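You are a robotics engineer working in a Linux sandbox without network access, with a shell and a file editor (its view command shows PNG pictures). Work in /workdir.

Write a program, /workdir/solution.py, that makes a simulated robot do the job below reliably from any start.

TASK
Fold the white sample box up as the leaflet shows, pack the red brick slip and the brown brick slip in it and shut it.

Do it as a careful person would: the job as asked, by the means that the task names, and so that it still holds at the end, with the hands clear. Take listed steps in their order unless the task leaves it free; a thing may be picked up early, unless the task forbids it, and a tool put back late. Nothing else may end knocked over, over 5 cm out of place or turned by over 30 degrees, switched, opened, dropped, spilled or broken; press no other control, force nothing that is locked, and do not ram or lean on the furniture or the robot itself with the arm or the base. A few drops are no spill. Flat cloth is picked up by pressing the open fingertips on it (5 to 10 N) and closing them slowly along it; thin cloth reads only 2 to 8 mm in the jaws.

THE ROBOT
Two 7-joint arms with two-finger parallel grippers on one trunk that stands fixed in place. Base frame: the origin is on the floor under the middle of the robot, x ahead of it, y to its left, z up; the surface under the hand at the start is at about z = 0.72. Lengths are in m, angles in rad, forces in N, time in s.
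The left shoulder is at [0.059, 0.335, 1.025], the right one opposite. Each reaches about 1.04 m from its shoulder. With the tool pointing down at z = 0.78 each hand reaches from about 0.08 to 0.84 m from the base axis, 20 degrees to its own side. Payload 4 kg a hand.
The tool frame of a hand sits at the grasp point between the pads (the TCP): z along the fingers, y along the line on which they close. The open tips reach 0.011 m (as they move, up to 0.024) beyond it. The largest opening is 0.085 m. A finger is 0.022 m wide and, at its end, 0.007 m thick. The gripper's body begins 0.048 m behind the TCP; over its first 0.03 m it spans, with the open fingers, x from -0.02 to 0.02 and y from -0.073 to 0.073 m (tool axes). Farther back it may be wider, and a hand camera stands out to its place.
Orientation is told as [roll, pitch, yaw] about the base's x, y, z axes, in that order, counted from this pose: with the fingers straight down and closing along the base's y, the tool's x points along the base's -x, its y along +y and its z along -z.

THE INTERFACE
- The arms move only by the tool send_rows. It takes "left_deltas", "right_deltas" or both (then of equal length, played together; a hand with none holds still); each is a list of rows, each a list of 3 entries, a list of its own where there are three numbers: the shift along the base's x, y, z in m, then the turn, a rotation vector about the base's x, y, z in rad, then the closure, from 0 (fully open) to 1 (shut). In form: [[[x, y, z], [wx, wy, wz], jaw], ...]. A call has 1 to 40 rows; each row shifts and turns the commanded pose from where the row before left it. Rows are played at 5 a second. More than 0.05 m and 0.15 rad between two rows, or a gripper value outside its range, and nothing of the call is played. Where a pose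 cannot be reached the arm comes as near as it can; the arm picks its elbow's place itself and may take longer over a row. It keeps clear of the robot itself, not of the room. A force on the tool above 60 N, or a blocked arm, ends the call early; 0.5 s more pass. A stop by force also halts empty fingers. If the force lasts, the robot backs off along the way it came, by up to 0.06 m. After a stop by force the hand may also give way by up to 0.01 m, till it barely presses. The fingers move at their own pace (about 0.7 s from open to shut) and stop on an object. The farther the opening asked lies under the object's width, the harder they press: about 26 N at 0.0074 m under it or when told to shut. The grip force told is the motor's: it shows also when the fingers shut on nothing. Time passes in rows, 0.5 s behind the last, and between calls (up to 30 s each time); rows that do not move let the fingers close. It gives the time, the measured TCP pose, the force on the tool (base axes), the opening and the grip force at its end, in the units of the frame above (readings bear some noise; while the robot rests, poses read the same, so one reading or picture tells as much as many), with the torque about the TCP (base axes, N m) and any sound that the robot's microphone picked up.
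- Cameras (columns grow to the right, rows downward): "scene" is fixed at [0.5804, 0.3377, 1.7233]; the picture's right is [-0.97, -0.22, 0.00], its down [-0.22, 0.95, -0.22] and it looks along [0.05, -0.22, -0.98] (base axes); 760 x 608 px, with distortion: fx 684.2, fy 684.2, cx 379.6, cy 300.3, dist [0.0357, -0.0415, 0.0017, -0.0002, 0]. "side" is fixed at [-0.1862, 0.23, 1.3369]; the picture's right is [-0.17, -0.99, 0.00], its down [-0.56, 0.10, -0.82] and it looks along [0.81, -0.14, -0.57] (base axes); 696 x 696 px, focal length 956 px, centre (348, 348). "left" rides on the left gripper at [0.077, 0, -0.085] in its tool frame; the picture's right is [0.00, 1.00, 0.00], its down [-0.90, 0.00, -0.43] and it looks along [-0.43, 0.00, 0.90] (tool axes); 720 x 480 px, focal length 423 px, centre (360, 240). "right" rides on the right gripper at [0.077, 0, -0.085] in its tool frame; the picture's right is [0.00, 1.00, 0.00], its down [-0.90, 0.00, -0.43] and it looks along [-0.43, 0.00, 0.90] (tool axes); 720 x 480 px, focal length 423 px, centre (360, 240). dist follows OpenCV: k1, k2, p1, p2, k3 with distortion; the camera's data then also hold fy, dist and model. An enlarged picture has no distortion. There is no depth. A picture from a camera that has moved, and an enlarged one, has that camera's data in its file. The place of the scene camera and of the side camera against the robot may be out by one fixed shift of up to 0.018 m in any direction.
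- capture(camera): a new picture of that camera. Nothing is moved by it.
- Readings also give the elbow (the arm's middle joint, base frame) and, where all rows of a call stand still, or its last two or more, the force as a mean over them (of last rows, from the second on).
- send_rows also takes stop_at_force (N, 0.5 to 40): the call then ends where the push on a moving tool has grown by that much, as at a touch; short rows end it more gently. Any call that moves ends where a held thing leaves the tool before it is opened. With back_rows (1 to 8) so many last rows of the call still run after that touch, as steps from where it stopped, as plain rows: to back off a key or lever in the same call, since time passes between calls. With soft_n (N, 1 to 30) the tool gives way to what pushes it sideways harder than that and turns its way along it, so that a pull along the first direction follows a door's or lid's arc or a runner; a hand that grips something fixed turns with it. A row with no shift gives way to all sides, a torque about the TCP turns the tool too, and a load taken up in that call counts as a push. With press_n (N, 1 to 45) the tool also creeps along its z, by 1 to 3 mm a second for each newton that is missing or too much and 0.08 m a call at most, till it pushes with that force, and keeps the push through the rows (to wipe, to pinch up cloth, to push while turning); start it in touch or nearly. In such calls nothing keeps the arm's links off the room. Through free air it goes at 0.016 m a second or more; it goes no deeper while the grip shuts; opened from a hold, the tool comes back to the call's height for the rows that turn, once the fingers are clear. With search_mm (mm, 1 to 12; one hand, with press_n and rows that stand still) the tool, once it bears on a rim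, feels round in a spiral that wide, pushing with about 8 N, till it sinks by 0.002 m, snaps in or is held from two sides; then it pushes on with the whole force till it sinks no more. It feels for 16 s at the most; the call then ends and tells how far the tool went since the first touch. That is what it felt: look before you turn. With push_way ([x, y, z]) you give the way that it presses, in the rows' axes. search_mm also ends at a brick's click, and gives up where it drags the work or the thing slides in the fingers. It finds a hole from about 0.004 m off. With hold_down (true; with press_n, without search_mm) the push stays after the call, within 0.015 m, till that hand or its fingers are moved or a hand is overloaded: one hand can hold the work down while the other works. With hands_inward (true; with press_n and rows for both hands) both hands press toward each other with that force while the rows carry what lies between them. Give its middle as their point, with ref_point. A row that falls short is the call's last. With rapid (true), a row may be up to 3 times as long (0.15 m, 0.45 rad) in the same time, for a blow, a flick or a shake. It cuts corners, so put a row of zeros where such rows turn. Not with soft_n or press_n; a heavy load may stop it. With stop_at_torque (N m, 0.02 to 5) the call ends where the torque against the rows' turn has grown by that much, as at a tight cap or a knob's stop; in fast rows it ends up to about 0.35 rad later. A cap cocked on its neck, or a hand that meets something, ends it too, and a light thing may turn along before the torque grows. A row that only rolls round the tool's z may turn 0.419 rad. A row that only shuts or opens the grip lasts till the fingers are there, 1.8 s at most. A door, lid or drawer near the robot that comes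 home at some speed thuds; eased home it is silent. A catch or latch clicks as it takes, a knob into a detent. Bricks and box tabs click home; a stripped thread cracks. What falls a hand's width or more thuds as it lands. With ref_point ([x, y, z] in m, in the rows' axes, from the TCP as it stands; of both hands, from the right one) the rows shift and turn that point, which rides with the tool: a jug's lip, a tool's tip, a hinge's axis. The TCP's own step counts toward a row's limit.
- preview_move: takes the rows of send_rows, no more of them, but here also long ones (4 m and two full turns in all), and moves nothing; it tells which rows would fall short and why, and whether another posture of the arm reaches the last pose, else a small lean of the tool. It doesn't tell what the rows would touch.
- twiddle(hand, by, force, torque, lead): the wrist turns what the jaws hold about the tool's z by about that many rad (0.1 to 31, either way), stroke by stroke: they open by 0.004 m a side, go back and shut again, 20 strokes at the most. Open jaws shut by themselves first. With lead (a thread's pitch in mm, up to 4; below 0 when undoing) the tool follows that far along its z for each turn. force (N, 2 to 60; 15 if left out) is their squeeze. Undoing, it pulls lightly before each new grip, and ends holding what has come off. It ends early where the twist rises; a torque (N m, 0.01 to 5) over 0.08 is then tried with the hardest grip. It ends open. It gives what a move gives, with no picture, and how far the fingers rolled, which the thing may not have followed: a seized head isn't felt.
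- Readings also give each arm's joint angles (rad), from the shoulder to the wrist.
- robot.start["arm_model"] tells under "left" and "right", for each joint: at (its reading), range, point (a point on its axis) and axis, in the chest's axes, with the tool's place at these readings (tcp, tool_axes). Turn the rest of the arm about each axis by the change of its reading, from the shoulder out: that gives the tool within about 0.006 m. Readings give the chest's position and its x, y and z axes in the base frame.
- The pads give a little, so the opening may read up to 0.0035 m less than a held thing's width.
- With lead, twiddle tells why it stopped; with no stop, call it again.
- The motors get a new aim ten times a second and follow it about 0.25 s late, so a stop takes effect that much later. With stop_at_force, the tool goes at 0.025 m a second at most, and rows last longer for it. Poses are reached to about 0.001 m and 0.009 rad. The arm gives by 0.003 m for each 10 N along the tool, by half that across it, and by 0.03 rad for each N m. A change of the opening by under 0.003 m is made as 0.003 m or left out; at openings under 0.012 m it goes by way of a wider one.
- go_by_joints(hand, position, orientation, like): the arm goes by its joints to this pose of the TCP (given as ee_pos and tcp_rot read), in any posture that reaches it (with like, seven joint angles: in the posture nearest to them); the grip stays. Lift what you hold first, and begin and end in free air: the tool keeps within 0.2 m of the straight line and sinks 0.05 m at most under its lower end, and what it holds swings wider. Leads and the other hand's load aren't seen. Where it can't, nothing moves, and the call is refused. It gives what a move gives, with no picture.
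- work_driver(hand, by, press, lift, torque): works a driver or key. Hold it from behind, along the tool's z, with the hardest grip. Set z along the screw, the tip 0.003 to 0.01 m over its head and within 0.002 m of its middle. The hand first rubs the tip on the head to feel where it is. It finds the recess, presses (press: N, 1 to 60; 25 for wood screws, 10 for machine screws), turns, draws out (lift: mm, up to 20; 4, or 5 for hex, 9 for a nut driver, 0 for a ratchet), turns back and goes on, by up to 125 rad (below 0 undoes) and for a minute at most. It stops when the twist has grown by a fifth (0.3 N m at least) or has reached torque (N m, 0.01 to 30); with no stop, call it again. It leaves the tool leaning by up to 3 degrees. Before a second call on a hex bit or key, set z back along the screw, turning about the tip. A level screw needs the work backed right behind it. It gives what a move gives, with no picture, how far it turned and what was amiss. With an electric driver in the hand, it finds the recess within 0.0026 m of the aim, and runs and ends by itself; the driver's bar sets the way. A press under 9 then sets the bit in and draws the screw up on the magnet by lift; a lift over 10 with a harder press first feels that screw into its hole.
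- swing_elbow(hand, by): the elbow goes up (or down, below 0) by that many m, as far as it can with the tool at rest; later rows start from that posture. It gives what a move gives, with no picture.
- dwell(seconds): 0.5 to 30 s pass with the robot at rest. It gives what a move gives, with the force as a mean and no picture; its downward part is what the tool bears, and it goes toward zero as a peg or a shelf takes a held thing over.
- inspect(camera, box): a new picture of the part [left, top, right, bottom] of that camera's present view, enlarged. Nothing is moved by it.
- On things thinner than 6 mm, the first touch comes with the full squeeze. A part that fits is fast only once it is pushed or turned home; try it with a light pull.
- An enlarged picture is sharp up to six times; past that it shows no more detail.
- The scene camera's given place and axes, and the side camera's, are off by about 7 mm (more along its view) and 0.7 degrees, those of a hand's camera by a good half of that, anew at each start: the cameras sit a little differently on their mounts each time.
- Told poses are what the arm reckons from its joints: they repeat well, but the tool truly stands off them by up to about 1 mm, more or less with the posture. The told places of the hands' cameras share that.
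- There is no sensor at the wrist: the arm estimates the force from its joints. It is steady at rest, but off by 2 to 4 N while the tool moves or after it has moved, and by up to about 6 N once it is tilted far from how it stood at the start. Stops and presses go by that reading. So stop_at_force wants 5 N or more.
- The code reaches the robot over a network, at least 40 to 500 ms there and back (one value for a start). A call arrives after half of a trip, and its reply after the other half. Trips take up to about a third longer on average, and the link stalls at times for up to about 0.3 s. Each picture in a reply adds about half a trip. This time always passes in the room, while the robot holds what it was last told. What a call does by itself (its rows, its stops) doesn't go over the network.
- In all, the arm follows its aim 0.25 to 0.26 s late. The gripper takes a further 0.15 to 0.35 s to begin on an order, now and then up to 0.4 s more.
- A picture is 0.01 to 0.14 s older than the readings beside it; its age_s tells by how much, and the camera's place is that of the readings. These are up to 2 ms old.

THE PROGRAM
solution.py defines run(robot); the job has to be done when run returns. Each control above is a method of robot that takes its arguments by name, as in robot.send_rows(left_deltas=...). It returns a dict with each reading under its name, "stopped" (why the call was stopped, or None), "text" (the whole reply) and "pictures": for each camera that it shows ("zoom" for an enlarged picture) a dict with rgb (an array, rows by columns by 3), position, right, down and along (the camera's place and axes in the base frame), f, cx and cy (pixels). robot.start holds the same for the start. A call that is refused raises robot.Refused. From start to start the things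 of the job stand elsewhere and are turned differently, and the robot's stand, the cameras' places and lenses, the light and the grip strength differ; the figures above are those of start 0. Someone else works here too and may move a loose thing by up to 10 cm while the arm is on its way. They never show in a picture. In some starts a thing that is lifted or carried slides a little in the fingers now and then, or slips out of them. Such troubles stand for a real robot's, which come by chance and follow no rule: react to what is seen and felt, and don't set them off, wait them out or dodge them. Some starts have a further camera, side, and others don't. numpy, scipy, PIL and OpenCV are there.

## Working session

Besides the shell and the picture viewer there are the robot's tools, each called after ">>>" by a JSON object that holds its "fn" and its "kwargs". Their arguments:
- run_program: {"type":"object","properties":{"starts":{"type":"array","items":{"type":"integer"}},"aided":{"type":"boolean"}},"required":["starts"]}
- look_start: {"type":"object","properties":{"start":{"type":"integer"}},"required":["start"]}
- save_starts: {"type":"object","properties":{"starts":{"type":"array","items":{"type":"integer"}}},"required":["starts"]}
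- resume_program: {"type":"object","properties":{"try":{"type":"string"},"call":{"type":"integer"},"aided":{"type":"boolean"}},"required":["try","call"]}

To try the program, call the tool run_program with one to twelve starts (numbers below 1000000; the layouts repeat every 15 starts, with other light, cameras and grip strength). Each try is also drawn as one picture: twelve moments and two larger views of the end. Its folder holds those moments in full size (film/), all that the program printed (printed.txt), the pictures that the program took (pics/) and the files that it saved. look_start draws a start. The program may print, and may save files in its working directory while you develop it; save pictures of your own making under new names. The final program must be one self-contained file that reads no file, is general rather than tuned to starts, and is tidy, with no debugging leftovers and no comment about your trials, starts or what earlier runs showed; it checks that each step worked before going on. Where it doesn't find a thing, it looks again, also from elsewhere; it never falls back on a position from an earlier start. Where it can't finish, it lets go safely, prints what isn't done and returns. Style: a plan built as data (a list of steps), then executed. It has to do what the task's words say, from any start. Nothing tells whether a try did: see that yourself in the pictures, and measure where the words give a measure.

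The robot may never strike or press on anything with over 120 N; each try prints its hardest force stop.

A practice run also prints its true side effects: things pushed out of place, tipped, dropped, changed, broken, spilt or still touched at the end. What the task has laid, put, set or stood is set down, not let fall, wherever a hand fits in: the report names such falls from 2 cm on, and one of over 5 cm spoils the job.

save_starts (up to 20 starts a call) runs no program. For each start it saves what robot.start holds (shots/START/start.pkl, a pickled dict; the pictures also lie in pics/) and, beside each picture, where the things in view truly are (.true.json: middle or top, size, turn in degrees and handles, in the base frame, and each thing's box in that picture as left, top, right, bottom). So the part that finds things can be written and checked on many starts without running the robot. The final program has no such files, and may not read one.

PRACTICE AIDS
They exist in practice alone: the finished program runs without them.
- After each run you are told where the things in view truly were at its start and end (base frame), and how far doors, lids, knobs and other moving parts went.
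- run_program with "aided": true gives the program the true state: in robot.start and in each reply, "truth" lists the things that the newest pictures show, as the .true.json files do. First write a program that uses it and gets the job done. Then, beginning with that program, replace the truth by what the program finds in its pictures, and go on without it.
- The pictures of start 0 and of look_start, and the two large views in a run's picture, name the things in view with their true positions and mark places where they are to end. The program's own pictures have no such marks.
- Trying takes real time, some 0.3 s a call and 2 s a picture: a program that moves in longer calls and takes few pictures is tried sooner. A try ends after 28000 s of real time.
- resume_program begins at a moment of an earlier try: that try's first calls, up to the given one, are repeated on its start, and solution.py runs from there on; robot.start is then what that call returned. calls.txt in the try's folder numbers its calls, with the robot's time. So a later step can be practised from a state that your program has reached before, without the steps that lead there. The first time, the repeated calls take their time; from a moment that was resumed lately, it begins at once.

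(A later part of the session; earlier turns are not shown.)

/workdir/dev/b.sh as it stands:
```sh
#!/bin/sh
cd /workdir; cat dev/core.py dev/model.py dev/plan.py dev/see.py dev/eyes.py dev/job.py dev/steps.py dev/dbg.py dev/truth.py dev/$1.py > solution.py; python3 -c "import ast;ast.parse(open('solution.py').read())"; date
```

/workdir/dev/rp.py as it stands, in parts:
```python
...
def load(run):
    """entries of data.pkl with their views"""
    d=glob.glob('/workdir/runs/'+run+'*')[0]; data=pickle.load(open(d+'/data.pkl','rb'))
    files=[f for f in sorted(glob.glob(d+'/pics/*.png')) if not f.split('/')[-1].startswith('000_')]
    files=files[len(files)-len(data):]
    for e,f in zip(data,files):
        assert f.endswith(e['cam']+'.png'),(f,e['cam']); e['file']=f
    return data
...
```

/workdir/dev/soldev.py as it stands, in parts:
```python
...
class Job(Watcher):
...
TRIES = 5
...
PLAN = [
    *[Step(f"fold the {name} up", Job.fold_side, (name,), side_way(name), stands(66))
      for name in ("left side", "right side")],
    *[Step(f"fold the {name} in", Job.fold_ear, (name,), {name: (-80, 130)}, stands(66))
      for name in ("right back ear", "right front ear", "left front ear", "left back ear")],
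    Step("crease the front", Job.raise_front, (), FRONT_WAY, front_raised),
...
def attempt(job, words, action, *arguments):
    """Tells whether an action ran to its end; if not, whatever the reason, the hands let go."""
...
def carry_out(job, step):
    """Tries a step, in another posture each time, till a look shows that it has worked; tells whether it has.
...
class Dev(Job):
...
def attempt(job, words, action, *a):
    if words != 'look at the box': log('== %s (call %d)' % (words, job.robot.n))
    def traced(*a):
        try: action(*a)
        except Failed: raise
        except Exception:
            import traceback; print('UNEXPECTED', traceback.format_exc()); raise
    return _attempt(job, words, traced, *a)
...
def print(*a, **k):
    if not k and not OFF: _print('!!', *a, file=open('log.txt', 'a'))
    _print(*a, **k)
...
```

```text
truly, at the start (base frame, m): white sample box middle [0.588, 0.101, 0.721], turned -33.0 degrees; red brick slip middle [0.321, 0.01, 0.73], turned -124.0 degrees; white sample box inside top [0.589, 0.103, 0.723], turned -33.0 degrees; brown brick slip middle [0.49, -0.16, 0.73], turned 125.0 degrees; white sample box left back ear middle [0.554, 0.234, 0.721], turned to 0.0 degrees (shut 90.0, open 0.0); white sample box left side middle [0.503, 0.156, 0.721], turned to 0.0 degrees (shut 90.0, open 0.0); white sample box inner wall middle [0.512, -0.016, 0.721], turned to 0.0 degrees (shut 90.0, open 0.0); white sample box right front ear middle [0.621, -0.033, 0.721], turned to 0.0 degrees (shut 90.0, open 0.0); white sample box wall top middle [0.525, 0.003, 0.721], turned to 0.0 degrees (shut 90.0, open 0.0); white sample box front wall middle [0.537, 0.022, 0.721], turned to -0.0 degrees (shut 90.0, open 0.0); white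 sample box left lid wing middle [0.612, 0.306, 0.721], turned to 0.0 degrees (shut 90.0, open 0.0); white sample box back wall middle [0.639, 0.18, 0.721], turned to -0.0 degrees (shut 90.0, open 0.0); white sample box left front ear middle [0.452, 0.076, 0.721], turned to 0.0 degrees (shut 90.0, open 0.0); white sample box lid middle [0.687, 0.254, 0.721], turned to 0.0 degrees (shut 90.0, open 0.0); white sample box right side middle [0.673, 0.046, 0.721], turned to 0.0 degrees (shut 90.0, open 0.0); white sample box right back ear middle [0.723, 0.124, 0.721], turned to 0.0 degrees (shut 90.0, open 0.0)
truly, at the end (base frame, m): white sample box middle [0.449, -0.026, 0.721], turned -36.0 degrees; red brick slip middle [0.422, 0.0, 0.733], turned -126.0 degrees; white sample box inside top [0.45, -0.025, 0.723], turned -36.0 degrees; brown brick slip middle [0.477, -0.041, 0.733], turned 54.0 degrees; white sample box wall top middle [0.407, -0.084, 0.761], turned to 89.5 degrees (shut 90.0, open 0.0); white sample box lid flap middle [0.412, -0.077, 0.744], turned to 85.5 degrees (shut 90.0, open 0.0); white sample box front wall middle [0.405, -0.086, 0.741], turned to 89.2 degrees (shut 90.0, open 0.0); white sample box inner wall middle [0.41, -0.081, 0.741], turned to 89.4 degrees (shut 90.0, open 0.0); white sample box left front ear middle [0.361, -0.05, 0.741], turned to 89.5 degrees (shut 90.0, open 0.0); white sample box lid middle [0.454, -0.021, 0.76], turned to 93.7 degrees (shut 90.0, open 0.0); white sample box right front ear middle [0.454, -0.118, 0.741], turned to 89.5 degrees (shut 90.0, open 0.0); white sample box left back ear middle [0.443, 0.066, 0.741], turned to 89.2 degrees (shut 90.0, open 0.0); white sample box left lid wing middle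 [0.39, 0.023, 0.745], turned to 89.2 degrees (shut 90.0, open 0.0); white sample box left side middle [0.384, 0.022, 0.741], turned to 89.6 degrees (shut 90.0, open 0.0); white sample box back wall middle [0.494, 0.034, 0.741], turned to 86.8 degrees (shut 90.0, open 0.0); white sample box right lid wing middle [0.514, -0.068, 0.745], turned to 91.9 degrees (shut 90.0, open 0.0)
truly, parts that move: white sample box left back ear turns from 90 (shut) to 0 (open) degrees: 0 at the start, -72.8 to 160.2 on the way, 89.2 at the end; white sample box left side turns from 90 (shut) to 0 (open) degrees: 0 at the start, 0 to 160.6 on the way, 89.6 at the end; white sample box inner wall turns from 90 (shut) to 0 (open) degrees: 0 at the start, 0 to 125.6 on the way, 89.4 at the end; white sample box right front ear turns from 90 (shut) to 0 (open) degrees: 0 at the start, -74.9 to 152.4 on the way, 89.5 at the end; white sample box wall top turns from 90 (shut) to 0 (open) degrees: 0 at the start, 0 to 94.3 on the way, 89.5 at the end; white sample box front wall turns from 90 (shut) to 0 (open) degrees: -0 at the start, -0.2 to 90.7 on the way, 89.2 at the end; white sample box left lid wing turns from 90 (shut) to 0 (open) degrees: 0 at the start, 0 to 172 on the way, 89.2 at the end; white sample box back wall turns from 90 (shut) to 0 (open) degrees: -0 at the start, -0.6 to 90.6 on the way, 86.8 at the end
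The box is packed and shut.

start 7096: the program ran to its end; ended at 568 s after 260 calls; force stops 0; side effects: none; picture: runs/101_start7096/film.png
truly, at the start (base frame, m): white sample box middle [0.573, 0.022, 0.721], turned -76.0 degrees; red brick slip middle [0.345, 0.044, 0.73], turned -159.0 degrees; white sample box inside top [0.574, 0.023, 0.723], turned -76.0 degrees; brown brick slip middle [0.336, -0.087, 0.73], turned -149.0 degrees; leaflet middle [0.708, -0.273, 0.853], turned -174.0 degrees; white sample box left side middle [0.548, 0.12, 0.721], turned to 0.0 degrees (shut 90.0, open 0.0); white sample box left front ear middle [0.456, 0.097, 0.721], turned to 0.0 degrees (shut 90.0, open 0.0); white sample box left back ear middle [0.638, 0.143, 0.721], turned to 0.0 degrees (shut 90.0, open 0.0); white sample box right front ear middle [0.505, -0.099, 0.721], turned to 0.0 degrees (shut 90.0, open 0.0); white sample box front wall middle [0.482, -0.001, 0.721], turned to -0.0 degrees (shut 90.0, open 0.0); white sample box wall top middle [0.459, -0.006, 0.721], turned to 0.0 degrees (shut 90.0, open 0.0); white sample box right side middle [0.597, -0.076, 0.721], turned to 0.0 degrees (shut 90.0, open 0.0); white sample box back wall middle [0.663, 0.045, 0.721], turned to -0.0 degrees (shut 90.0, open 0.0); white sample box inner wall middle [0.438, -0.012, 0.721], turned to 0.0 degrees (shut 90.0, open 0.0); white sample box left lid wing middle [0.729, 0.156, 0.721], turned to 0.0 degrees (shut 90.0, open 0.0); white sample box lid middle [0.749, 0.067, 0.721], turned to -0.0 degrees (shut 90.0, open 0.0)
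truly, at the end (base frame, m): white sample box middle [0.378, -0.028, 0.721], turned -72.0 degrees; red brick slip middle [0.372, 0.014, 0.733], turned -162.0 degrees; white sample box inside top [0.379, -0.027, 0.723], turned -72.0 degrees; brown brick slip middle [0.395, -0.053, 0.733], turned -162.0 degrees; white sample box left back ear middle [0.427, 0.051, 0.741], turned to 89.2 degrees (shut 90.0, open 0.0); white sample box right back ear middle [0.464, -0.062, 0.741], turned to 89.2 degrees (shut 90.0, open 0.0); white sample box right lid wing middle [0.406, -0.099, 0.746], turned to 90.2 degrees (shut 90.0, open 0.0); white sample box left lid wing middle [0.358, 0.047, 0.746], turned to 90.1 degrees (shut 90.0, open 0.0); white sample box right side middle [0.403, -0.105, 0.741], turned to 89.3 degrees (shut 90.0, open 0.0); white sample box left side middle [0.352, 0.05, 0.741], turned to 89.5 degrees (shut 90.0, open 0.0); white sample box back wall middle [0.449, -0.004, 0.741], turned to 86.7 degrees (shut 90.0, open 0.0); white sample box lid middle [0.384, -0.025, 0.761], turned to 92.9 degrees (shut 90.0, open 0.0); white sample box right front ear middle [0.328, -0.104, 0.741], turned to 89.5 degrees (shut 90.0, open 0.0); white sample box wall top middle [0.31, -0.05, 0.761], turned to 89.3 degrees (shut 90.0, open 0.0); white sample box left front ear middle [0.292, 0.005, 0.741], turned to 89.5 degrees (shut 90.0, open 0.0); white sample box lid flap middle [0.318, -0.047, 0.746], turned to 86.2 degrees (shut 90.0, open 0.0)
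truly, parts that move: white sample box left side turns from 90 (shut) to 0 (open) degrees: 0 at the start, 0 to 161.2 on the way, 89.5 at the end; white sample box left front ear turns from 90 (shut) to 0 (open) degrees: 0 at the start, -78.3 to 152.9 on the way, 89.5 at the end; white sample box left back ear turns from 90 (shut) to 0 (open) degrees: 0 at the start, -78.3 to 166 on the way, 89.2 at the end; white sample box right front ear turns from 90 (shut) to 0 (open) degrees: 0 at the start, -78.8 to 149.3 on the way, 89.5 at the end; white sample box front wall turns from 90 (shut) to 0 (open) degrees: -0 at the start, -0.1 to 90.8 on the way, 89.2 at the end; white sample box wall top turns from 90 (shut) to 0 (open) degrees: 0 at the start, 0 to 93.5 on the way, 89.3 at the end; white sample box right side turns from 90 (shut) to 0 (open) degrees: 0 at the start, 0 to 161.2 on the way, 89.3 at the end; white sample box back wall turns from 90 (shut) to 0 (open) degrees: -0 at the start, -0.8 to 90.6 on the way, 86.7 at the end
The box is packed and shut.

start 7112: the program ran to its end; ended at 543 s after 261 calls; force stops 0; side effects: none; picture: runs/101_start7112/film.png
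truly, at the start (base frame, m): white sample box middle [0.596, 0.158, 0.721], turned -73.0 degrees; red brick slip middle [0.381, -0.023, 0.73], turned 143.0 degrees; white sample box inside top [0.598, 0.158, 0.723], turned -73.0 degrees; brown brick slip middle [0.522, -0.074, 0.73], turned 40.0 degrees; white sample box left side middle [0.566, 0.254, 0.721], turned to 0.0 degrees (shut 90.0, open 0.0); white sample box left front ear middle [0.475, 0.225, 0.721], turned to 0.0 degrees (shut 90.0, open 0.0); white sample box left back ear middle [0.654, 0.282, 0.721], turned to 0.0 degrees (shut 90.0, open 0.0); white sample box front wall middle [0.506, 0.129, 0.721], turned to -0.0 degrees (shut 90.0, open 0.0); white sample box back wall middle [0.685, 0.186, 0.721], turned to -0.0 degrees (shut 90.0, open 0.0); white sample box wall top middle [0.485, 0.123, 0.721], turned to 0.0 degrees (shut 90.0, open 0.0); white sample box left lid wing middle [0.745, 0.3, 0.721], turned to 0.0 degrees (shut 90.0, open 0.0); white sample box inner wall middle [0.463, 0.116, 0.721], turned to 0.0 degrees (shut 90.0, open 0.0); white sample box right front ear middle [0.536, 0.033, 0.721], turned to 0.0 degrees (shut 90.0, open 0.0); leaflet middle [0.806, -0.144, 0.853], turned -134.0 degrees; white sample box lid middle [0.77, 0.212, 0.721], turned to 0.0 degrees (shut 90.0, open 0.0); white sample box right side middle [0.626, 0.061, 0.721], turned to 0.0 degrees (shut 90.0, open 0.0)
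truly, at the end (base frame, m): white sample box middle [0.399, 0.068, 0.721], turned -73.0 degrees; red brick slip middle [0.394, 0.105, 0.733], turned -164.0 degrees; white sample box inside top [0.401, 0.069, 0.723], turned -73.0 degrees; brown brick slip middle [0.412, 0.039, 0.733], turned 17.0 degrees; white sample box wall top middle [0.331, 0.048, 0.761], turned to 84.4 degrees (shut 90.0, open 0.0); white sample box right front ear middle [0.347, -0.007, 0.741], turned to 89.5 degrees (shut 90.0, open 0.0); white sample box left back ear middle [0.45, 0.145, 0.741], turned to 89.8 degrees (shut 90.0, open 0.0); white sample box right lid wing middle [0.423, -0.005, 0.744], turned to 90.3 degrees (shut 90.0, open 0.0); white sample box right side middle [0.422, -0.01, 0.741], turned to 89.1 degrees (shut 90.0, open 0.0); white sample box inner wall middle [0.335, 0.049, 0.742], turned to 94.5 degrees (shut 90.0, open 0.0); white sample box front wall middle [0.328, 0.047, 0.741], turned to 89.2 degrees (shut 90.0, open 0.0); white sample box lid flap middle [0.338, 0.05, 0.741], turned to 89.1 degrees (shut 90.0, open 0.0); white sample box lid middle [0.403, 0.069, 0.758], turned to 91.3 degrees (shut 90.0, open 0.0); white sample box left lid wing middle [0.38, 0.143, 0.744], turned to 89.7 degrees (shut 90.0, open 0.0); white sample box left side middle [0.376, 0.147, 0.741], turned to 89.1 degrees (shut 90.0, open 0.0); white sample box back wall middle [0.47, 0.089, 0.741], turned to 90.4 degrees (shut 90.0, open 0.0)
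truly, parts that move: white sample box left side turns from 90 (shut) to 0 (open) degrees: 0 at the start, 0 to 161 on the way, 89.1 at the end; white sample box left front ear turns from 90 (shut) to 0 (open) degrees: 0 at the start, -77.3 to 151.4 on the way, 89.5 at the end; white sample box left back ear turns from 90 (shut) to 0 (open) degrees: 0 at the start, -77.3 to 157.8 on the way, 89.8 at the end; white sample box front wall turns from 90 (shut) to 0 (open) degrees: -0 at the start, -0.1 to 92 on the way, 89.2 at the end; white sample box back wall turns from 90 (shut) to 0 (open) degrees: -0 at the start, -0.8 to 90.6 on the way, 90.4 at the end; white sample box wall top turns from 90 (shut) to 0 (open) degrees: 0 at the start, 0 to 87.3 on the way, 84.4 at the end; white sample box left lid wing turns from 90 (shut) to 0 (open) degrees: 0 at the start, 0 to 172 on the way, 89.7 at the end; white sample box inner wall turns from 90 (shut) to 0 (open) degrees: 0 at the start, 0 to 125.2 on the way, 94.5 at the end
The box is packed and shut.

start 7128: the program ran to its end; ended at 658 s after 300 calls; force stops 0; side effects: none; picture: runs/101_start7128/film.png
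truly, at the start (base frame, m): white sample box middle [0.565, 0.07, 0.721], turned -60.0 degrees; red brick slip middle [0.367, -0.01, 0.73], turned -78.0 degrees; white sample box inside top [0.567, 0.071, 0.723], turned -60.0 degrees; brown brick slip middle [0.52, -0.137, 0.73], turned 169.0 degrees; white sample box left side middle [0.514, 0.157, 0.721], turned to 0.0 degrees (shut 90.0, open 0.0); white sample box left back ear middle [0.595, 0.204, 0.721], turned to 0.0 degrees (shut 90.0, open 0.0); white sample box right front ear middle [0.534, -0.065, 0.721], turned to 0.0 degrees (shut 90.0, open 0.0); white sample box left front ear middle [0.432, 0.109, 0.721], turned to 0.0 degrees (shut 90.0, open 0.0); white sample box left lid wing middle [0.679, 0.242, 0.721], turned to 0.0 degrees (shut 90.0, open 0.0); white sample box back wall middle [0.646, 0.117, 0.721], turned to -0.0 degrees (shut 90.0, open 0.0); white sample box inner wall middle [0.445, 0.0, 0.721], turned to 0.0 degrees (shut 90.0, open 0.0); white sample box right side middle [0.616, -0.018, 0.721], turned to 0.0 degrees (shut 90.0, open 0.0); white sample box wall top middle [0.464, 0.011, 0.721], turned to 0.0 degrees (shut 90.0, open 0.0); white sample box front wall middle [0.484, 0.023, 0.721], turned to -0.0 degrees (shut 90.0, open 0.0); white sample box lid middle [0.723, 0.162, 0.721], turned to 0.0 degrees (shut 90.0, open 0.0); white sample box right back ear middle [0.696, 0.03, 0.721], turned to 0.0 degrees (shut 90.0, open 0.0)
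truly, at the end (base frame, m): white sample box middle [0.445, -0.025, 0.721], turned -41.0 degrees; red brick slip middle [0.421, 0.004, 0.733], turned 48.0 degrees; white sample box inside top [0.446, -0.024, 0.723], turned -41.0 degrees; brown brick slip middle [0.473, -0.04, 0.733], turned -132.0 degrees; white sample box wall top middle [0.398, -0.079, 0.761], turned to 87.8 degrees (shut 90.0, open 0.0); white sample box front wall middle [0.396, -0.082, 0.741], turned to 89.2 degrees (shut 90.0, open 0.0); white sample box inner wall middle [0.401, -0.076, 0.742], turned to 91.1 degrees (shut 90.0, open 0.0); white sample box lid flap middle [0.403, -0.074, 0.739], turned to 87.9 degrees (shut 90.0, open 0.0); white sample box left front ear middle [0.355, -0.041, 0.741], turned to 89.5 degrees (shut 90.0, open 0.0); white sample box right front ear middle [0.442, -0.117, 0.741], turned to 89.5 degrees (shut 90.0, open 0.0); white sample box lid middle [0.448, -0.022, 0.757], turned to 92.4 degrees (shut 90.0, open 0.0); white sample box left back ear middle [0.447, 0.067, 0.741], turned to 89.7 degrees (shut 90.0, open 0.0); white sample box left lid wing middle [0.389, 0.027, 0.742], turned to 89.7 degrees (shut 90.0, open 0.0); white sample box left side middle [0.383, 0.028, 0.741], turned to 89.3 degrees (shut 90.0, open 0.0); white sample box back wall middle [0.494, 0.03, 0.741], turned to 90.3 degrees (shut 90.0, open 0.0); white sample box right lid wing middle [0.505, -0.073, 0.743], turned to 91.9 degrees (shut 90.0, open 0.0)
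truly, parts that move: white sample box left side turns from 90 (shut) to 0 (open) degrees: 0 at the start, 0 to 159.4 on the way, 89.3 at the end; white sample box left back ear turns from 90 (shut) to 0 (open) degrees: 0 at the start, -70 to 161.5 on the way, 89.7 at the end; white sample box right front ear turns from 90 (shut) to 0 (open) degrees: 0 at the start, -78.9 to 157.6 on the way, 89.5 at the end; white sample box left front ear turns from 90 (shut) to 0 (open) degrees: 0 at the start, -70 to 153.8 on the way, 89.5 at the end; white sample box left lid wing turns from 90 (shut) to 0 (open) degrees: 0 at the start, 0 to 172 on the way, 89.7 at the end; white sample box back wall turns from 90 (shut) to 0 (open) degrees: -0 at the start, -0.9 to 90.6 on the way, 90.3 at the end; white sample box inner wall turns from 90 (shut) to 0 (open) degrees: 0 at the start, 0 to 124.2 on the way, 91.1 at the end; white sample box right side turns from 90 (shut) to 0 (open) degrees: 0 at the start, 0 to 161.4 on the way, 89.2 at the end
The box is packed and shut.

start 7144: the program ran to its end; ended at 584 s after 277 calls; force stops 0; side effects: none; picture: runs/101_start7144/film.png
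truly, at the start (base frame, m): white sample box middle [0.55, 0.057, 0.721], turned -53.0 degrees; red brick slip middle [0.37, -0.039, 0.73], turned 128.0 degrees; white sample box inside top [0.551, 0.058, 0.723], turned -53.0 degrees; brown brick slip middle [0.505, -0.145, 0.73], turned -18.0 degrees; white sample box left side middle [0.489, 0.138, 0.721], turned to 0.0 degrees (shut 90.0, open 0.0); white sample box left back ear middle [0.564, 0.194, 0.721], turned to 0.0 degrees (shut 90.0, open 0.0); white sample box right front ear middle [0.534, -0.08, 0.721], turned to 0.0 degrees (shut 90.0, open 0.0); white sample box back wall middle [0.625, 0.113, 0.721], turned to -0.0 degrees (shut 90.0, open 0.0); white sample box left front ear middle [0.413, 0.081, 0.721], turned to 0.0 degrees (shut 90.0, open 0.0); white sample box left lid wing middle [0.643, 0.241, 0.721], turned to 0.0 degrees (shut 90.0, open 0.0); white sample box inner wall middle [0.438, -0.026, 0.721], turned to 0.0 degrees (shut 90.0, open 0.0); white sample box front wall middle [0.475, 0.001, 0.721], turned to -0.0 degrees (shut 90.0, open 0.0); white sample box lid middle [0.696, 0.167, 0.721], turned to 0.0 degrees (shut 90.0, open 0.0); white sample box wall top middle [0.457, -0.013, 0.721], turned to 0.0 degrees (shut 90.0, open 0.0); white sample box right side middle [0.611, -0.024, 0.721], turned to 0.0 degrees (shut 90.0, open 0.0); white sample box right back ear middle [0.685, 0.032, 0.721], turned to 0.0 degrees (shut 90.0, open 0.0)
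truly, at the end (base frame, m): white sample box middle [0.447, -0.034, 0.721], turned -40.0 degrees; red brick slip middle [0.426, -0.004, 0.733], turned -129.0 degrees; white sample box inside top [0.448, -0.032, 0.723], turned -40.0 degrees; brown brick slip middle [0.475, -0.049, 0.733], turned 50.0 degrees; white sample box wall top middle [0.401, -0.088, 0.761], turned to 89.7 degrees (shut 90.0, open 0.0); white sample box front wall middle [0.399, -0.09, 0.741], turned to 89.2 degrees (shut 90.0, open 0.0); white sample box lid flap middle [0.407, -0.082, 0.743], turned to 85.3 degrees (shut 90.0, open 0.0); white sample box inner wall middle [0.404, -0.085, 0.741], turned to 89.2 degrees (shut 90.0, open 0.0); white sample box left front ear middle [0.358, -0.051, 0.741], turned to 89.5 degrees (shut 90.0, open 0.0); white sample box right front ear middle [0.445, -0.125, 0.741], turned to 89.5 degrees (shut 90.0, open 0.0); white sample box lid middle [0.452, -0.028, 0.759], turned to 94.0 degrees (shut 90.0, open 0.0); white sample box left back ear middle [0.448, 0.059, 0.741], turned to 89.2 degrees (shut 90.0, open 0.0); white sample box left lid wing middle [0.391, 0.02, 0.745], turned to 89.1 degrees (shut 90.0, open 0.0); white sample box left side middle [0.385, 0.019, 0.741], turned to 89.5 degrees (shut 90.0, open 0.0); white sample box back wall middle [0.496, 0.024, 0.741], turned to 86.8 degrees (shut 90.0, open 0.0); white sample box right lid wing middle [0.509, -0.079, 0.745], turned to 91.7 degrees (shut 90.0, open 0.0)
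truly, parts that move: white sample box left side turns from 90 (shut) to 0 (open) degrees: 0 at the start, 0 to 160.7 on the way, 89.5 at the end; white sample box left back ear turns from 90 (shut) to 0 (open) degrees: 0 at the start, -74.4 to 162.6 on the way, 89.2 at the end; white sample box right front ear turns from 90 (shut) to 0 (open) degrees: 0 at the start, -78.9 to 152.8 on the way, 89.5 at the end; white sample box back wall turns from 90 (shut) to 0 (open) degrees: -0 at the start, -0.7 to 90.6 on the way, 86.8 at the end; white sample box left front ear turns from 90 (shut) to 0 (open) degrees: 0 at the start, -74.4 to 151.5 on the way, 89.5 at the end; white sample box left lid wing turns from 90 (shut) to 0 (open) degrees: 0 at the start, 0 to 172 on the way, 89.1 at the end; white sample box inner wall turns from 90 (shut) to 0 (open) degrees: 0 at the start, 0 to 125.5 on the way, 89.2 at the end; white sample box front wall turns from 90 (shut) to 0 (open) degrees: -0 at the start, -0.2 to 90.7 on the way, 89.2 at the end
The box is packed and shut.
```

```bash
cd /workdir; cmp solution.py dev/final_099.py && echo same; python3 - <<'E'
import cv2,glob,numpy as np
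ims=[]
for d in sorted(glob.glob('runs/101_*')):
    f=cv2.imread(d+'/film.png'); im=cv2.resize(f[600:1000,660:1260],(384,256))
    fs=sorted(glob.glob(d+'/pics/*_left.png')); im=cv2.resize(cv2.imread(fs[-1]),(384,256))
    cv2.putText(im,d[-4:],(5,20),0,.7,(0,255,255),2); ims.append(im)
ims+= [ims[0]*0]*2
cv2.imwrite('v/end101.png',np.vstack([np.hstack(ims[i:i+4]) for i in (0,4,8)]))
E
for d in runs/101_*; do echo $d $(cat $d/printed.txt | wc -l) $(ls $d/pics | grep png | sed 's/.*_//; s/.png//' | cut -c1-2 | tr -d '\n' | sed 's/leri/B/g; s/le/l/g; s/ri/r/g; s/sc/S/g; s/si/D/g'); done
```

```text
same
runs/101_start7000 1 BSDSBBBBBBBrlBrlBrlBBBBBrlBrlBrrSrBrlBBBBBrrSBrBrrSBBBBBB
runs/101_start7016 1 BSDSBBBrrSBBrlBBBrlBBBBBrlBrlBrrSrBrlBBBBBBBrSBrrSBrBrrSBBBBBB
runs/101_start7032 1 BSDSBBBlBBBrlBBBrlBrlBBBrlBrlBrrSrSBrrSlBrlBBBBBrrSBlBSBrrSBBBBBB
runs/101_start7048 1 BSDSBBBrrSBBrlBrlBrlBBBBBBBrlBrrSrBrlBBBBBrrSBrBrrSBBBBBB
runs/101_start7064 1 BSDSBBBrrSlBBBBBBBBBrlBBBrlBrlBBBrlBrlBrrSrBrlBBBBBrrSBrBrrSBBBBBB
runs/101_start7080 1 BSDSBBBBBrlBBBrlBrlBBBrlBrlBllSrrSrBrlBBBBBllSBlBrrSBBBBBB
runs/101_start7096 1 BSDSBBBBBrlBrlBrlBBBBBrlBBBrrSrrSrBrlBBBBBrrSBrBrrSBBBBBB
runs/101_start7112 1 BSDSBBBBBBBrlBBBrlBBBBBrlBrlBrrSrBrlBBBBBrrSBrBrrSBBBBBB
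runs/101_start7128 1 BSDSBBBllSrrSBBBBrlBBBrlBBBBBrlBrlBrrSrrSrBrlBBBBBrrSBrBrrSBBBBBB
runs/101_start7144 1 BSDSBBBrrSrrSBBrlBBBrlBBBBBrlBrlBrrSrrSrBrlBBBBBrrSBlBrrSBBBBBB
```

View /workdir/v/end101.png

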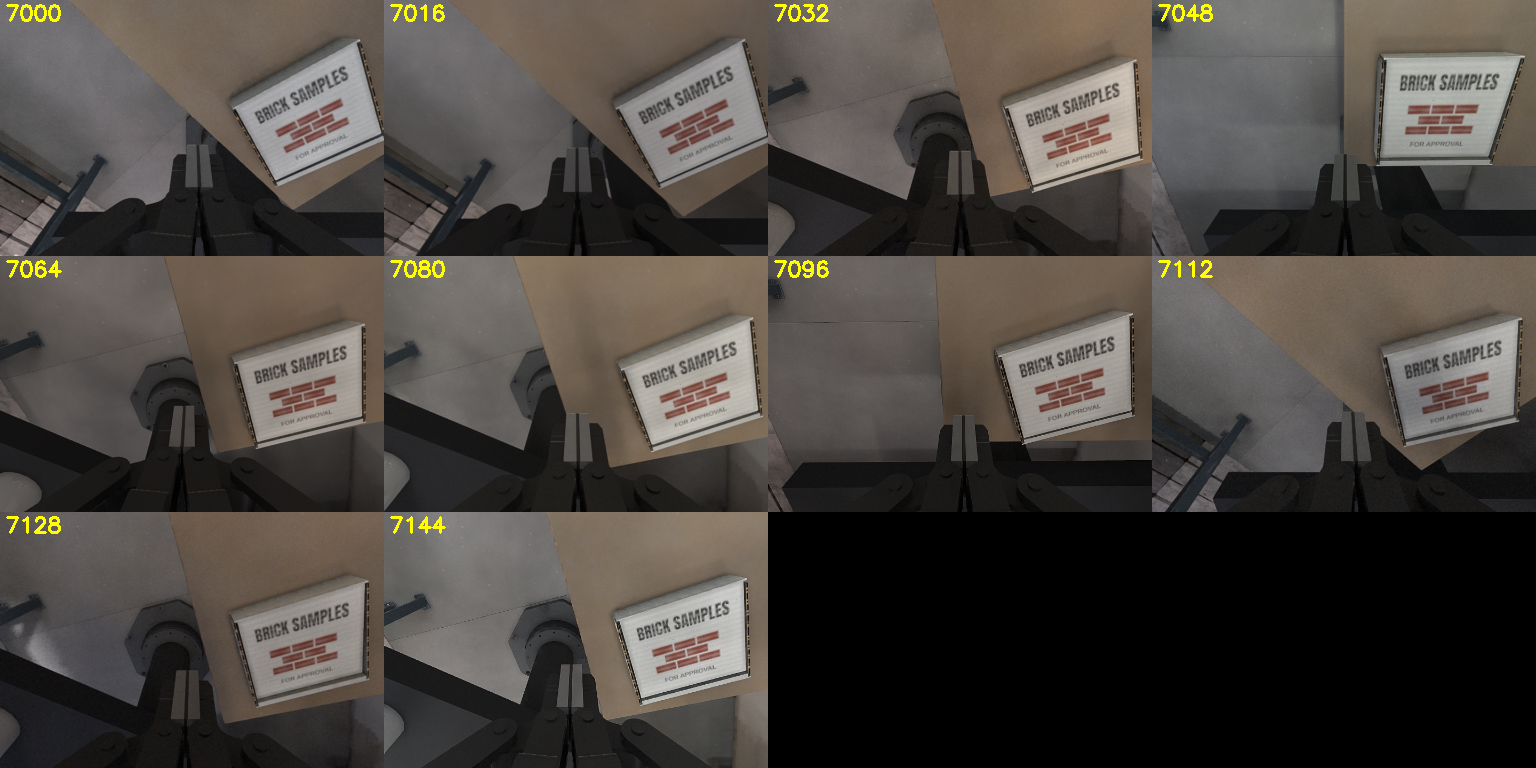

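```bash
cd /workdir; python3 - <<'E'
import glob,json
for d in sorted(glob.glob('runs/101_*')):
    P=[]
    for f in sorted(glob.glob(d+'/pics/*.json')):
        b=f.split('/')[-1]; n=int(b[:3]); cam=b[4:-5]
        if n==0 or 'true' in cam: continue
        P.append((n,cam,json.load(open(f))['position'][2]))
    s='';i=0
    while i<len(P):
        n,c,z=P[i]
        if i+1<len(P) and P[i+1][0]==n+1 and {c,P[i+1][1]}=={'left','right'}:
            s+='L' if min(z,P[i+1][2])>1.0 else 'a'; i+=2
        else: s+={'scene':'S','side':'D'}.get(c,'h'); i+=1
    print(d[-4:],s, s.count('L'), s.count('a'))
E
```

```text
7000 SLLaaLaLaLaLaLaLaLaLaLhhShLaLaLaLhhSLhLhhSLLaLaL 21 15
7016 SLLahhSaLaLaLaLaLaLaLaLhhShLaLaLaLaLhSahhSLhLhhSLLaLaL 21 16
7032 SLLahLaLaLaLaLaLaLaLaLhhShSahhShLaLaLaLhhSLhLSLhhSLLaLaL 22 15
7048 SLLahhSaLaLaLaLaLaLaLaLhhShLaLaLaLhhSLhLhhSLLaLaL 20 14
7064 SLLahhShLaLaLaLaLaLahhaLaLaLaLaLhhShLaLaLaLhhSLhLhhSLLaLaL 23 17
7080 SLLaaLaLaLaLaLaLaLaLhhShhShLaLaLaLhhSLhLhhSLLaLaL 20 14
7096 SLLaaLaLaLaLaLaLaLaLhhShhShLaLaLaLhhSLhLhhSLLaLaL 20 14
7112 SLLhhaLaLaLaLaLaLaLaLaLhhShLaLaLaLhhSLhLhhSLLaLaL 21 14
7128 SLLahhShhSaLaLaLaLaLaLaLaLaLhhShhShLaLaLaLhhSLhLhhSLLaLaL 21 15
7144 SLLahhShhSaLaLaLaLaLaLaLaLhhShhShLaLaLaLhhSLhLhhSLLaLaL 20 14
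```

```bash
cd /workdir; cat > dev/looks.py <<'E'
import glob,json,sys,cv2,numpy as np
rows=[]
for spec in sys.argv[1:]:
    name,a,b=spec.split(':'); d=glob.glob('runs/'+name)[0]; P=[]
    for f in sorted(glob.glob(d+'/pics/*.json')):
        bn=f.split('/')[-1]; n=int(bn[:3]); cam=bn[4:-5]
        if n and 'true' not in cam: P.append((n,cam,json.load(open(f))['position'][2],f[:-4]+'png'))
    L=[(p,q) for p,q in zip(P,P[1:]) if q[0]==p[0]+1 and (p[1],q[1])==('left','right') and min(p[2],q[2])>1.0][int(a):int(b)]
    ims=[]
    for p,q in L:
        im=cv2.resize(cv2.imread(p[3]),(300,200)); cv2.putText(im,'%s #%d'%(name[-4:],p[0]),(3,14),0,.5,(0,255,255),1); ims.append(im)
    ims+=[ims[0]*0]*(-len(ims)%5)
    rows+=[np.hstack(ims[i:i+5]) for i in range(0,len(ims),5)]
cv2.imwrite('v/looks.png',np.vstack(rows))
E
python3 dev/looks.py 101_start7000:2:11 101_start7112:2:11 101_start7128:2:11
```

```text
(no output)
```

View /workdir/v/looks.png

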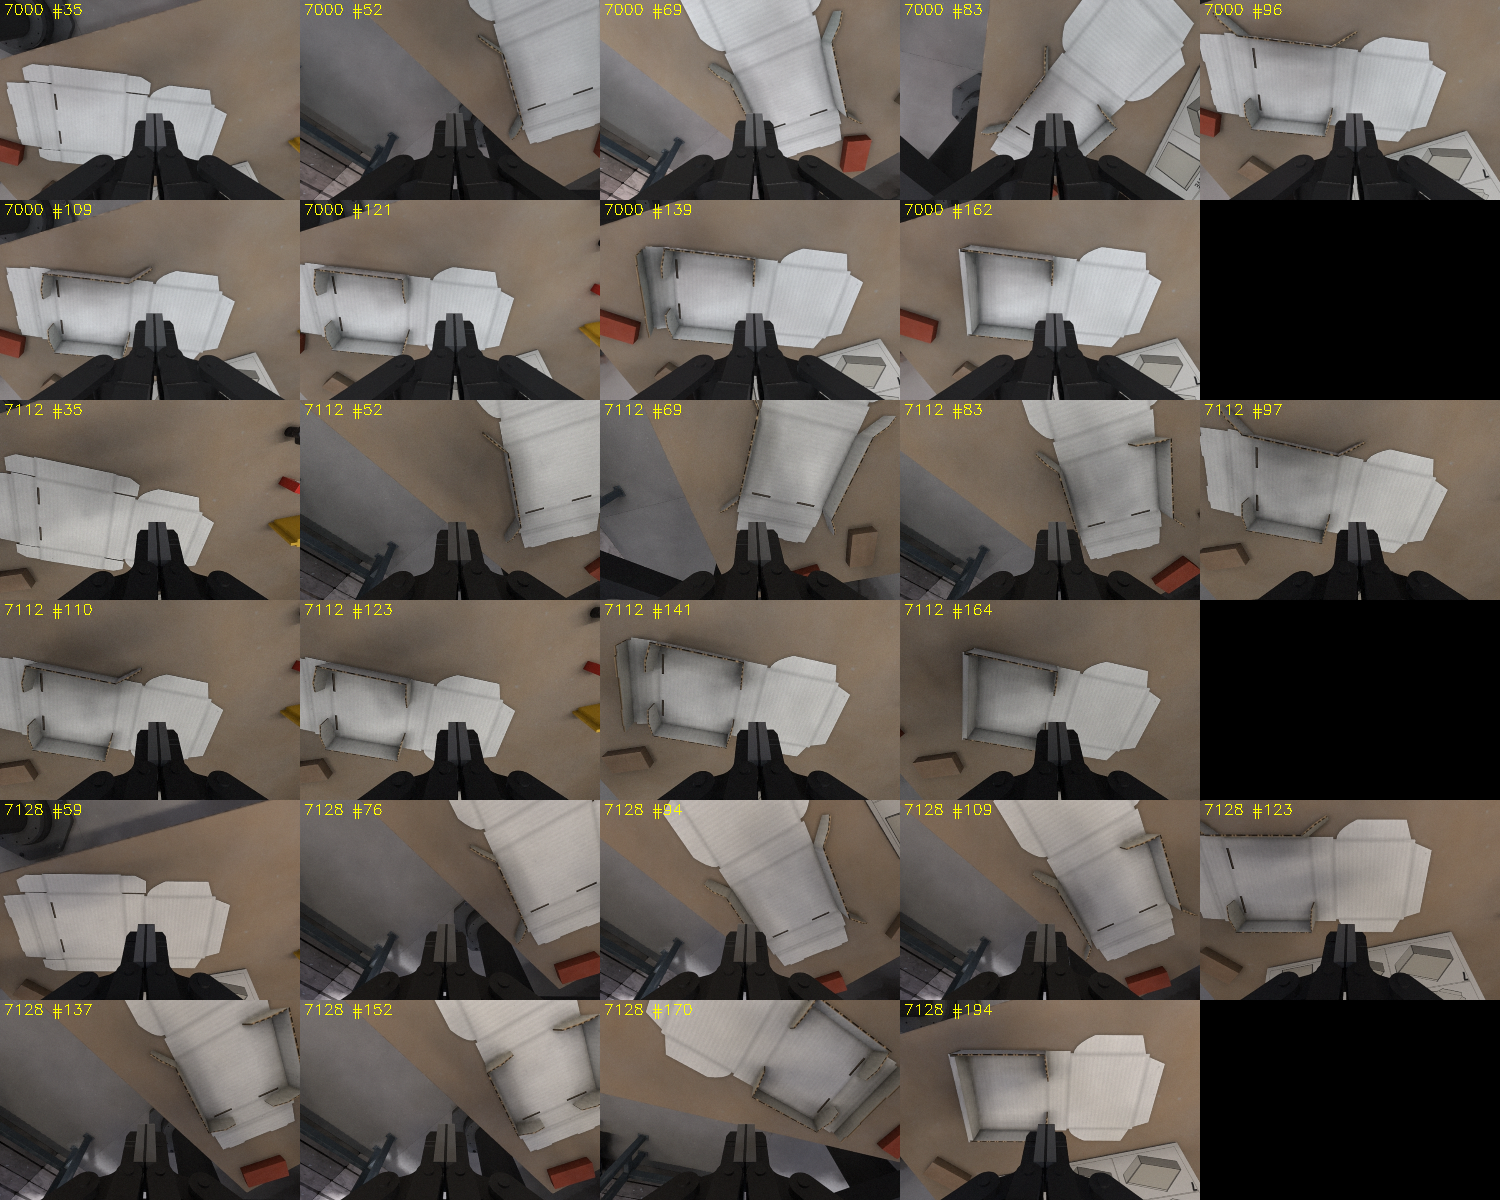

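```bash
cd /workdir; cat > dev/e14.py <<'E'
def run(robot):
    global TRIES
    J = Dev(robot); attempt(J, "find the things", Job.survey); TRIES = 1
    print(carry_out(J, PLAN[0]))
E
dev/b.sh e14
```

```text
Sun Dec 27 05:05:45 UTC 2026
```

>>> {"fn": "run_program", "kwargs": {"starts": [7000,7112], "aided": true}}

```text
start 7000: the program ran to its end; ended at 57 s after 28 calls; force stops 0; side effects: none; picture: runs/102_start7000/film.png
truly, at the start (base frame, m): white sample box middle [0.546, 0.098, 0.721], turned -67.0 degrees; red brick slip middle [0.396, -0.067, 0.73], turned 7.0 degrees; white sample box inside top [0.548, 0.099, 0.723], turned -67.0 degrees; brown brick slip middle [0.563, -0.154, 0.73], turned 163.0 degrees; white sample box left side middle [0.506, 0.191, 0.721], turned to 0.0 degrees (shut 90.0, open 0.0); white sample box left back ear middle [0.592, 0.227, 0.721], turned to 0.0 degrees (shut 90.0, open 0.0); white sample box left front ear middle [0.419, 0.153, 0.721], turned to 0.0 degrees (shut 90.0, open 0.0); white sample box front wall middle [0.46, 0.061, 0.721], turned to -0.0 degrees (shut 90.0, open 0.0); white sample box back wall middle [0.632, 0.135, 0.721], turned to -0.0 degrees (shut 90.0, open 0.0); white sample box left lid wing middle [0.68, 0.255, 0.721], turned to 0.0 degrees (shut 90.0, open 0.0); white sample box wall top middle [0.439, 0.052, 0.721], turned to 0.0 degrees (shut 90.0, open 0.0); white sample box inner wall middle [0.418, 0.043, 0.721], turned to 0.0 degrees (shut 90.0, open 0.0); white sample box right front ear middle [0.499, -0.032, 0.721], turned to 0.0 degrees (shut 90.0, open 0.0); white sample box lid middle [0.714, 0.17, 0.721], turned to 0.0 degrees (shut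 90.0, open 0.0); white sample box right side middle [0.586, 0.005, 0.721], turned to 0.0 degrees (shut 90.0, open 0.0); white sample box right back ear middle [0.671, 0.042, 0.721], turned to 0.0 degrees (shut 90.0, open 0.0)
truly, at the end (base frame, m): white sample box middle [0.546, 0.097, 0.721], turned -67.0 degrees; red brick slip middle [0.396, -0.067, 0.73], turned 7.0 degrees; white sample box inside top [0.548, 0.098, 0.723], turned -67.0 degrees; brown brick slip middle [0.563, -0.154, 0.73], turned 163.0 degrees; white sample box left back ear middle [0.592, 0.227, 0.722], turned to 0.1 degrees (shut 90.0, open 0.0); white sample box right side middle [0.586, 0.004, 0.722], turned to 0.1 degrees (shut 90.0, open 0.0); white sample box right front ear middle [0.499, -0.033, 0.722], turned to 0.0 degrees (shut 90.0, open 0.0); white sample box front wall middle [0.46, 0.06, 0.722], turned to 0.0 degrees (shut 90.0, open 0.0); white sample box wall top middle [0.439, 0.051, 0.722], turned to -0.0 degrees (shut 90.0, open 0.0); white sample box left lid wing middle [0.68, 0.254, 0.722], turned to -0.0 degrees (shut 90.0, open 0.0); white sample box inner wall middle [0.418, 0.043, 0.722], turned to -0.0 degrees (shut 90.0, open 0.0); white sample box left side middle [0.507, 0.19, 0.722], turned to 1.0 degrees (shut 90.0, open 0.0); white sample box right back ear middle [0.672, 0.041, 0.722], turned to 0.1 degrees (shut 90.0, open 0.0); white sample box back wall middle [0.633, 0.134, 0.722], turned to 0.0 degrees (shut 90.0, open 0.0); white sample box left front ear middle [0.42, 0.153, 0.722], turned to -0.0 degrees (shut 90.0, open 0.0); white sample box lid middle [0.714, 0.169, 0.722], turned to -0.0 degrees (shut 90.0, open 0.0)
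truly, parts that move: white sample box left side turns from 90 (shut) to 0 (open) degrees: 0 at the start, 0 to 1 on the way, 1 at the end; white sample box left back ear turns from 90 (shut) to 0 (open) degrees: 0 at the start, 0 to 0.1 on the way, 0.1 at the end; white sample box left front ear turns from 90 (shut) to 0 (open) degrees: 0 at the start, 0 to 0 on the way, -0 at the end; white sample box front wall turns from 90 (shut) to 0 (open) degrees: -0 at the start, -0 to -0 on the way, 0 at the end; white sample box back wall turns from 90 (shut) to 0 (open) degrees: -0 at the start, -0 to 0.1 on the way, 0 at the end; white sample box left lid wing turns from 90 (shut) to 0 (open) degrees: 0 at the start, 0 to 0 on the way, -0 at the end; white sample box wall top turns from 90 (shut) to 0 (open) degrees: 0 at the start, 0 to 0 on the way, -0 at the end; white sample box inner wall turns from 90 (shut) to 0 (open) degrees: 0 at the start, 0 to 0 on the way, -0 at the end
False

start 7112: the program ran to its end; ended at 61 s after 30 calls; force stops 0; side effects: none; picture: runs/102_start7112/film.png
truly, at the start (base frame, m): white sample box middle [0.596, 0.158, 0.721], turned -73.0 degrees; red brick slip middle [0.381, -0.023, 0.73], turned 143.0 degrees; white sample box inside top [0.598, 0.158, 0.723], turned -73.0 degrees; brown brick slip middle [0.522, -0.074, 0.73], turned 40.0 degrees; white sample box left side middle [0.566, 0.254, 0.721], turned to 0.0 degrees (shut 90.0, open 0.0); white sample box left front ear middle [0.475, 0.225, 0.721], turned to 0.0 degrees (shut 90.0, open 0.0); white sample box left back ear middle [0.654, 0.282, 0.721], turned to 0.0 degrees (shut 90.0, open 0.0); white sample box front wall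 middle [0.506, 0.129, 0.721], turned to -0.0 degrees (shut 90.0, open 0.0); white sample box back wall middle [0.685, 0.186, 0.721], turned to -0.0 degrees (shut 90.0, open 0.0); white sample box wall top middle [0.485, 0.123, 0.721], turned to 0.0 degrees (shut 90.0, open 0.0); white sample box left lid wing middle [0.745, 0.3, 0.721], turned to 0.0 degrees (shut 90.0, open 0.0); white sample box inner wall middle [0.463, 0.116, 0.721], turned to 0.0 degrees (shut 90.0, open 0.0); white sample box right front ear middle [0.536, 0.033, 0.721], turned to 0.0 degrees (shut 90.0, open 0.0); leaflet middle [0.806, -0.144, 0.853], turned -134.0 degrees; white sample box lid middle [0.77, 0.212, 0.721], turned to 0.0 degrees (shut 90.0, open 0.0); white sample box right side middle [0.626, 0.061, 0.721], turned to 0.0 degrees (shut 90.0, open 0.0)
truly, at the end (base frame, m): white sample box middle [0.597, 0.155, 0.721], turned -73.0 degrees; red brick slip middle [0.381, -0.023, 0.73], turned 143.0 degrees; white sample box inside top [0.598, 0.156, 0.723], turned -73.0 degrees; brown brick slip middle [0.522, -0.074, 0.73], turned 40.0 degrees; white sample box front wall middle [0.507, 0.127, 0.722], turned to 0.0 degrees (shut 90.0, open 0.0); white sample box wall top middle [0.485, 0.121, 0.722], turned to -0.0 degrees (shut 90.0, open 0.0); white sample box right front ear middle [0.536, 0.031, 0.722], turned to 0.0 degrees (shut 90.0, open 0.0); white sample box left back ear middle [0.656, 0.279, 0.722], turned to 0.1 degrees (shut 90.0, open 0.0); white sample box inner wall middle [0.464, 0.114, 0.722], turned to -0.0 degrees (shut 90.0, open 0.0); white sample box left lid wing middle [0.746, 0.297, 0.722], turned to -0.0 degrees (shut 90.0, open 0.0); white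 sample box right side middle [0.627, 0.059, 0.722], turned to 0.1 degrees (shut 90.0, open 0.0); white sample box left front ear middle [0.476, 0.224, 0.722], turned to -0.0 degrees (shut 90.0, open 0.0); white sample box left side middle [0.567, 0.252, 0.722], turned to 1.1 degrees (shut 90.0, open 0.0); white sample box back wall middle [0.686, 0.183, 0.722], turned to 0.1 degrees (shut 90.0, open 0.0); white sample box lid middle [0.771, 0.209, 0.722], turned to -0.1 degrees (shut 90.0, open 0.0); white sample box right back ear middle [0.715, 0.087, 0.722], turned to 0.1 degrees (shut 90.0, open 0.0)
truly, parts that move: white sample box left side turns from 90 (shut) to 0 (open) degrees: 0 at the start, 0 to 1.1 on the way, 1.1 at the end; white sample box left front ear turns from 90 (shut) to 0 (open) degrees: 0 at the start, 0 to 0 on the way, -0 at the end; white sample box left back ear turns from 90 (shut) to 0 (open) degrees: 0 at the start, 0 to 0.1 on the way, 0.1 at the end; white sample box front wall turns from 90 (shut) to 0 (open) degrees: -0 at the start, -0 to -0 on the way, 0 at the end; white sample box back wall turns from 90 (shut) to 0 (open) degrees: -0 at the start, -0 to 0.2 on the way, 0.1 at the end; white sample box wall top turns from 90 (shut) to 0 (open) degrees: 0 at the start, 0 to 0 on the way, -0 at the end; white sample box left lid wing turns from 90 (shut) to 0 (open) degrees: 0 at the start, 0 to 0 on the way, -0 at the end; white sample box inner wall turns from 90 (shut) to 0 (open) degrees: 0 at the start, 0 to 0 on the way, -0 at the end
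False
```

```bash
cd /workdir; cp dev/final_099.py solution.py; for n in 7000 7112; do sed -n '/SURVEY/,$p' runs/102_start$n/log.txt | cut -c1-170; done; echo; for f in $(ls runs/09[0-7]*/log.txt); do awk '/== fold the left side up/{c++; on=1} /== fold the right side up/{on=0} on&&/share/{s=s" | "$2" "$4" h"$7} END{print FILENAME, c, s}' $f; done | sed 's/runs.//; s/.log.txt//' | cut -c1-150 | tail -32
```

```text
SURVEY t=28 box[546,98,-67] err[0.0,1.1] 0.3  red[92,-202] e2 brown[237,-82] e4
  cams scene[0.2,0.6,-0.0,-5.2,-8.1,-9.0] right[-0.2,0.5,0.2,3.5,1.5,6.3] left[0.4,0.1,0.2,-2.0,4.1,3.9] side[0.0,0.0,0.0,0.0,0.0,0.0]
== fold the left side up (call 14)
  share left [-140,0,2] [0,1,113] hold [25,0,10] [16,-28,-30] room 35
 #15 t=35 travel:1015 l[-137,0,95] F[-1,1,1] w0 r[25,1,104] F[0,0,1] w0 room 103 
 ~ locate has_moved good 147 bad 30 shift 1.1
 #18 t=36 approach:1167 l[-138,0,11] F[0,1,2] w0 r[25,1,22] F[-1,0,1] w0  
 #19 t=38 take_hold:1221 l[-139,0,0] F[0,-1,9] w0 r[24,-1,8] F[1,2,36] w0  
 #20 t=40 raise_flap:1262 l[-131,-1,1] F[-18,-1,4] w0 r[25,0,8] F[1,1,36] w0  
 #21 t=41 raise_flap:1265 l[-112,-1,24] F[-1,1,1] w0 r[26,0,8] F[2,1,36] w0  
 #22 t=48 raise_flap:1275 l[-61,-6,3] F[0,0,9] w0 r[25,0,8] F[2,1,36] w0  
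 #23 t=51 fold_flap:1291 l[-115,-1,53] F[0,1,-0] w0 r[25,0,8] F[2,1,36] w0  
 #24 t=52 release:1228 l[-115,0,53] F[0,1,-0] w0 r[25,0,20] F[-2,1,1] w0  
  [25] left hand out of reach, approached as far as the arm can: row 1
 #26 t=57 travel:1015 l[-154,114,210] F[0,0,1] w0 r[53,-40,210] F[-2,1,-0] w0 room 88 
 ~ locate look good 213 bad 52 shift 0.7
LOOK t=57 box[546,97,-67] err[-0.5,1.5] 0.4  red[91,-201] e3 brown[237,-84] e2
!! False
SURVEY t=30 box[596,158,-73] err[0.3,0.0] 0.7  red[108,-259] e2 brown[198,-139] e2
  cams scene[0.2,0.6,0.0,-13.4,-11.0,-6.4] right[-0.2,-0.4,0.2,-1.3,1.4,-0.5] left[-0.3,0.3,-0.0,-2.3,1.7,10.5] side[0.0,0.0,0.0,0.0,0.0,0.0]
== fold the left side up (call 16)
  share left [-140,0,2] [0,1,108] hold [25,0,10] [0,-32,-120] room 37
 #17 t=37 travel:1015 l[-138,0,95] F[0,-3,1] w0 r[25,0,105] F[1,-1,-0] w0 room 95 
  [18] left hand out of reach, approached as far as the arm can: row 1
 ~ locate has_moved good 168 bad 19 shift 1.6
 #21 t=40 approach:1167 l[-139,0,12] F[0,-3,-1] w0 r[25,0,22] F[0,0,-0] w0  
 #22 t=42 take_hold:1221 l[-139,0,0] F[0,-4,6] w0 r[25,0,8] F[3,0,31] w0  
 #23 t=43 raise_flap:1262 l[-130,-1,0] F[-17,-3,3] w0 r[26,0,8] F[3,1,32] w0  
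 #24 t=45 raise_flap:1265 l[-110,-2,23] F[1,-1,-1] w0 r[27,0,8] F[5,0,33] w0  Y=155
 #25 t=52 raise_flap:1275 l[-59,-8,3] F[1,-3,13] w0 r[25,0,8] F[5,0,32] w0  
 #26 t=55 fold_flap:1291 l[-116,0,53] F[1,-2,-0] w0 r[25,0,8] F[5,0,33] w0  
 #27 t=56 release:1228 l[-116,1,53] F[1,-1,-0] w0 r[25,0,20] F[-1,0,1] w0  
 #28 t=61 travel:1015 l[-154,134,210] F[0,-1,1] w0 r[38,-86,211] F[-2,0,1] w0 room 82 
 ~ locate look good 222 bad 31 shift 0.4
LOOK t=61 box[597,155,-73] err[-0.2,0.1] 0.6  red[107,-258] e3 brown[196,-138] e3
!! False

090_start5122 2  | left [6,23,-18] h[0,-32,-60] | left [7,23,-18] h[0,-32,-60]
097_start5122 1  | left [6,23,-18] h[0,-32,-60]
097_start5170 1  | left [0,1,113] h[16,-28,-30]
097_start5186 1  | left [0,1,109] h[0,-32,-120]
097_start5202 1  | left [7,10,139] h[0,-32,-60]
097_start5218 1  | left [0,1,83] h[16,-28,-30]
097_start5234 1  | left [-1,1,128] h[0,-32,-120]
```

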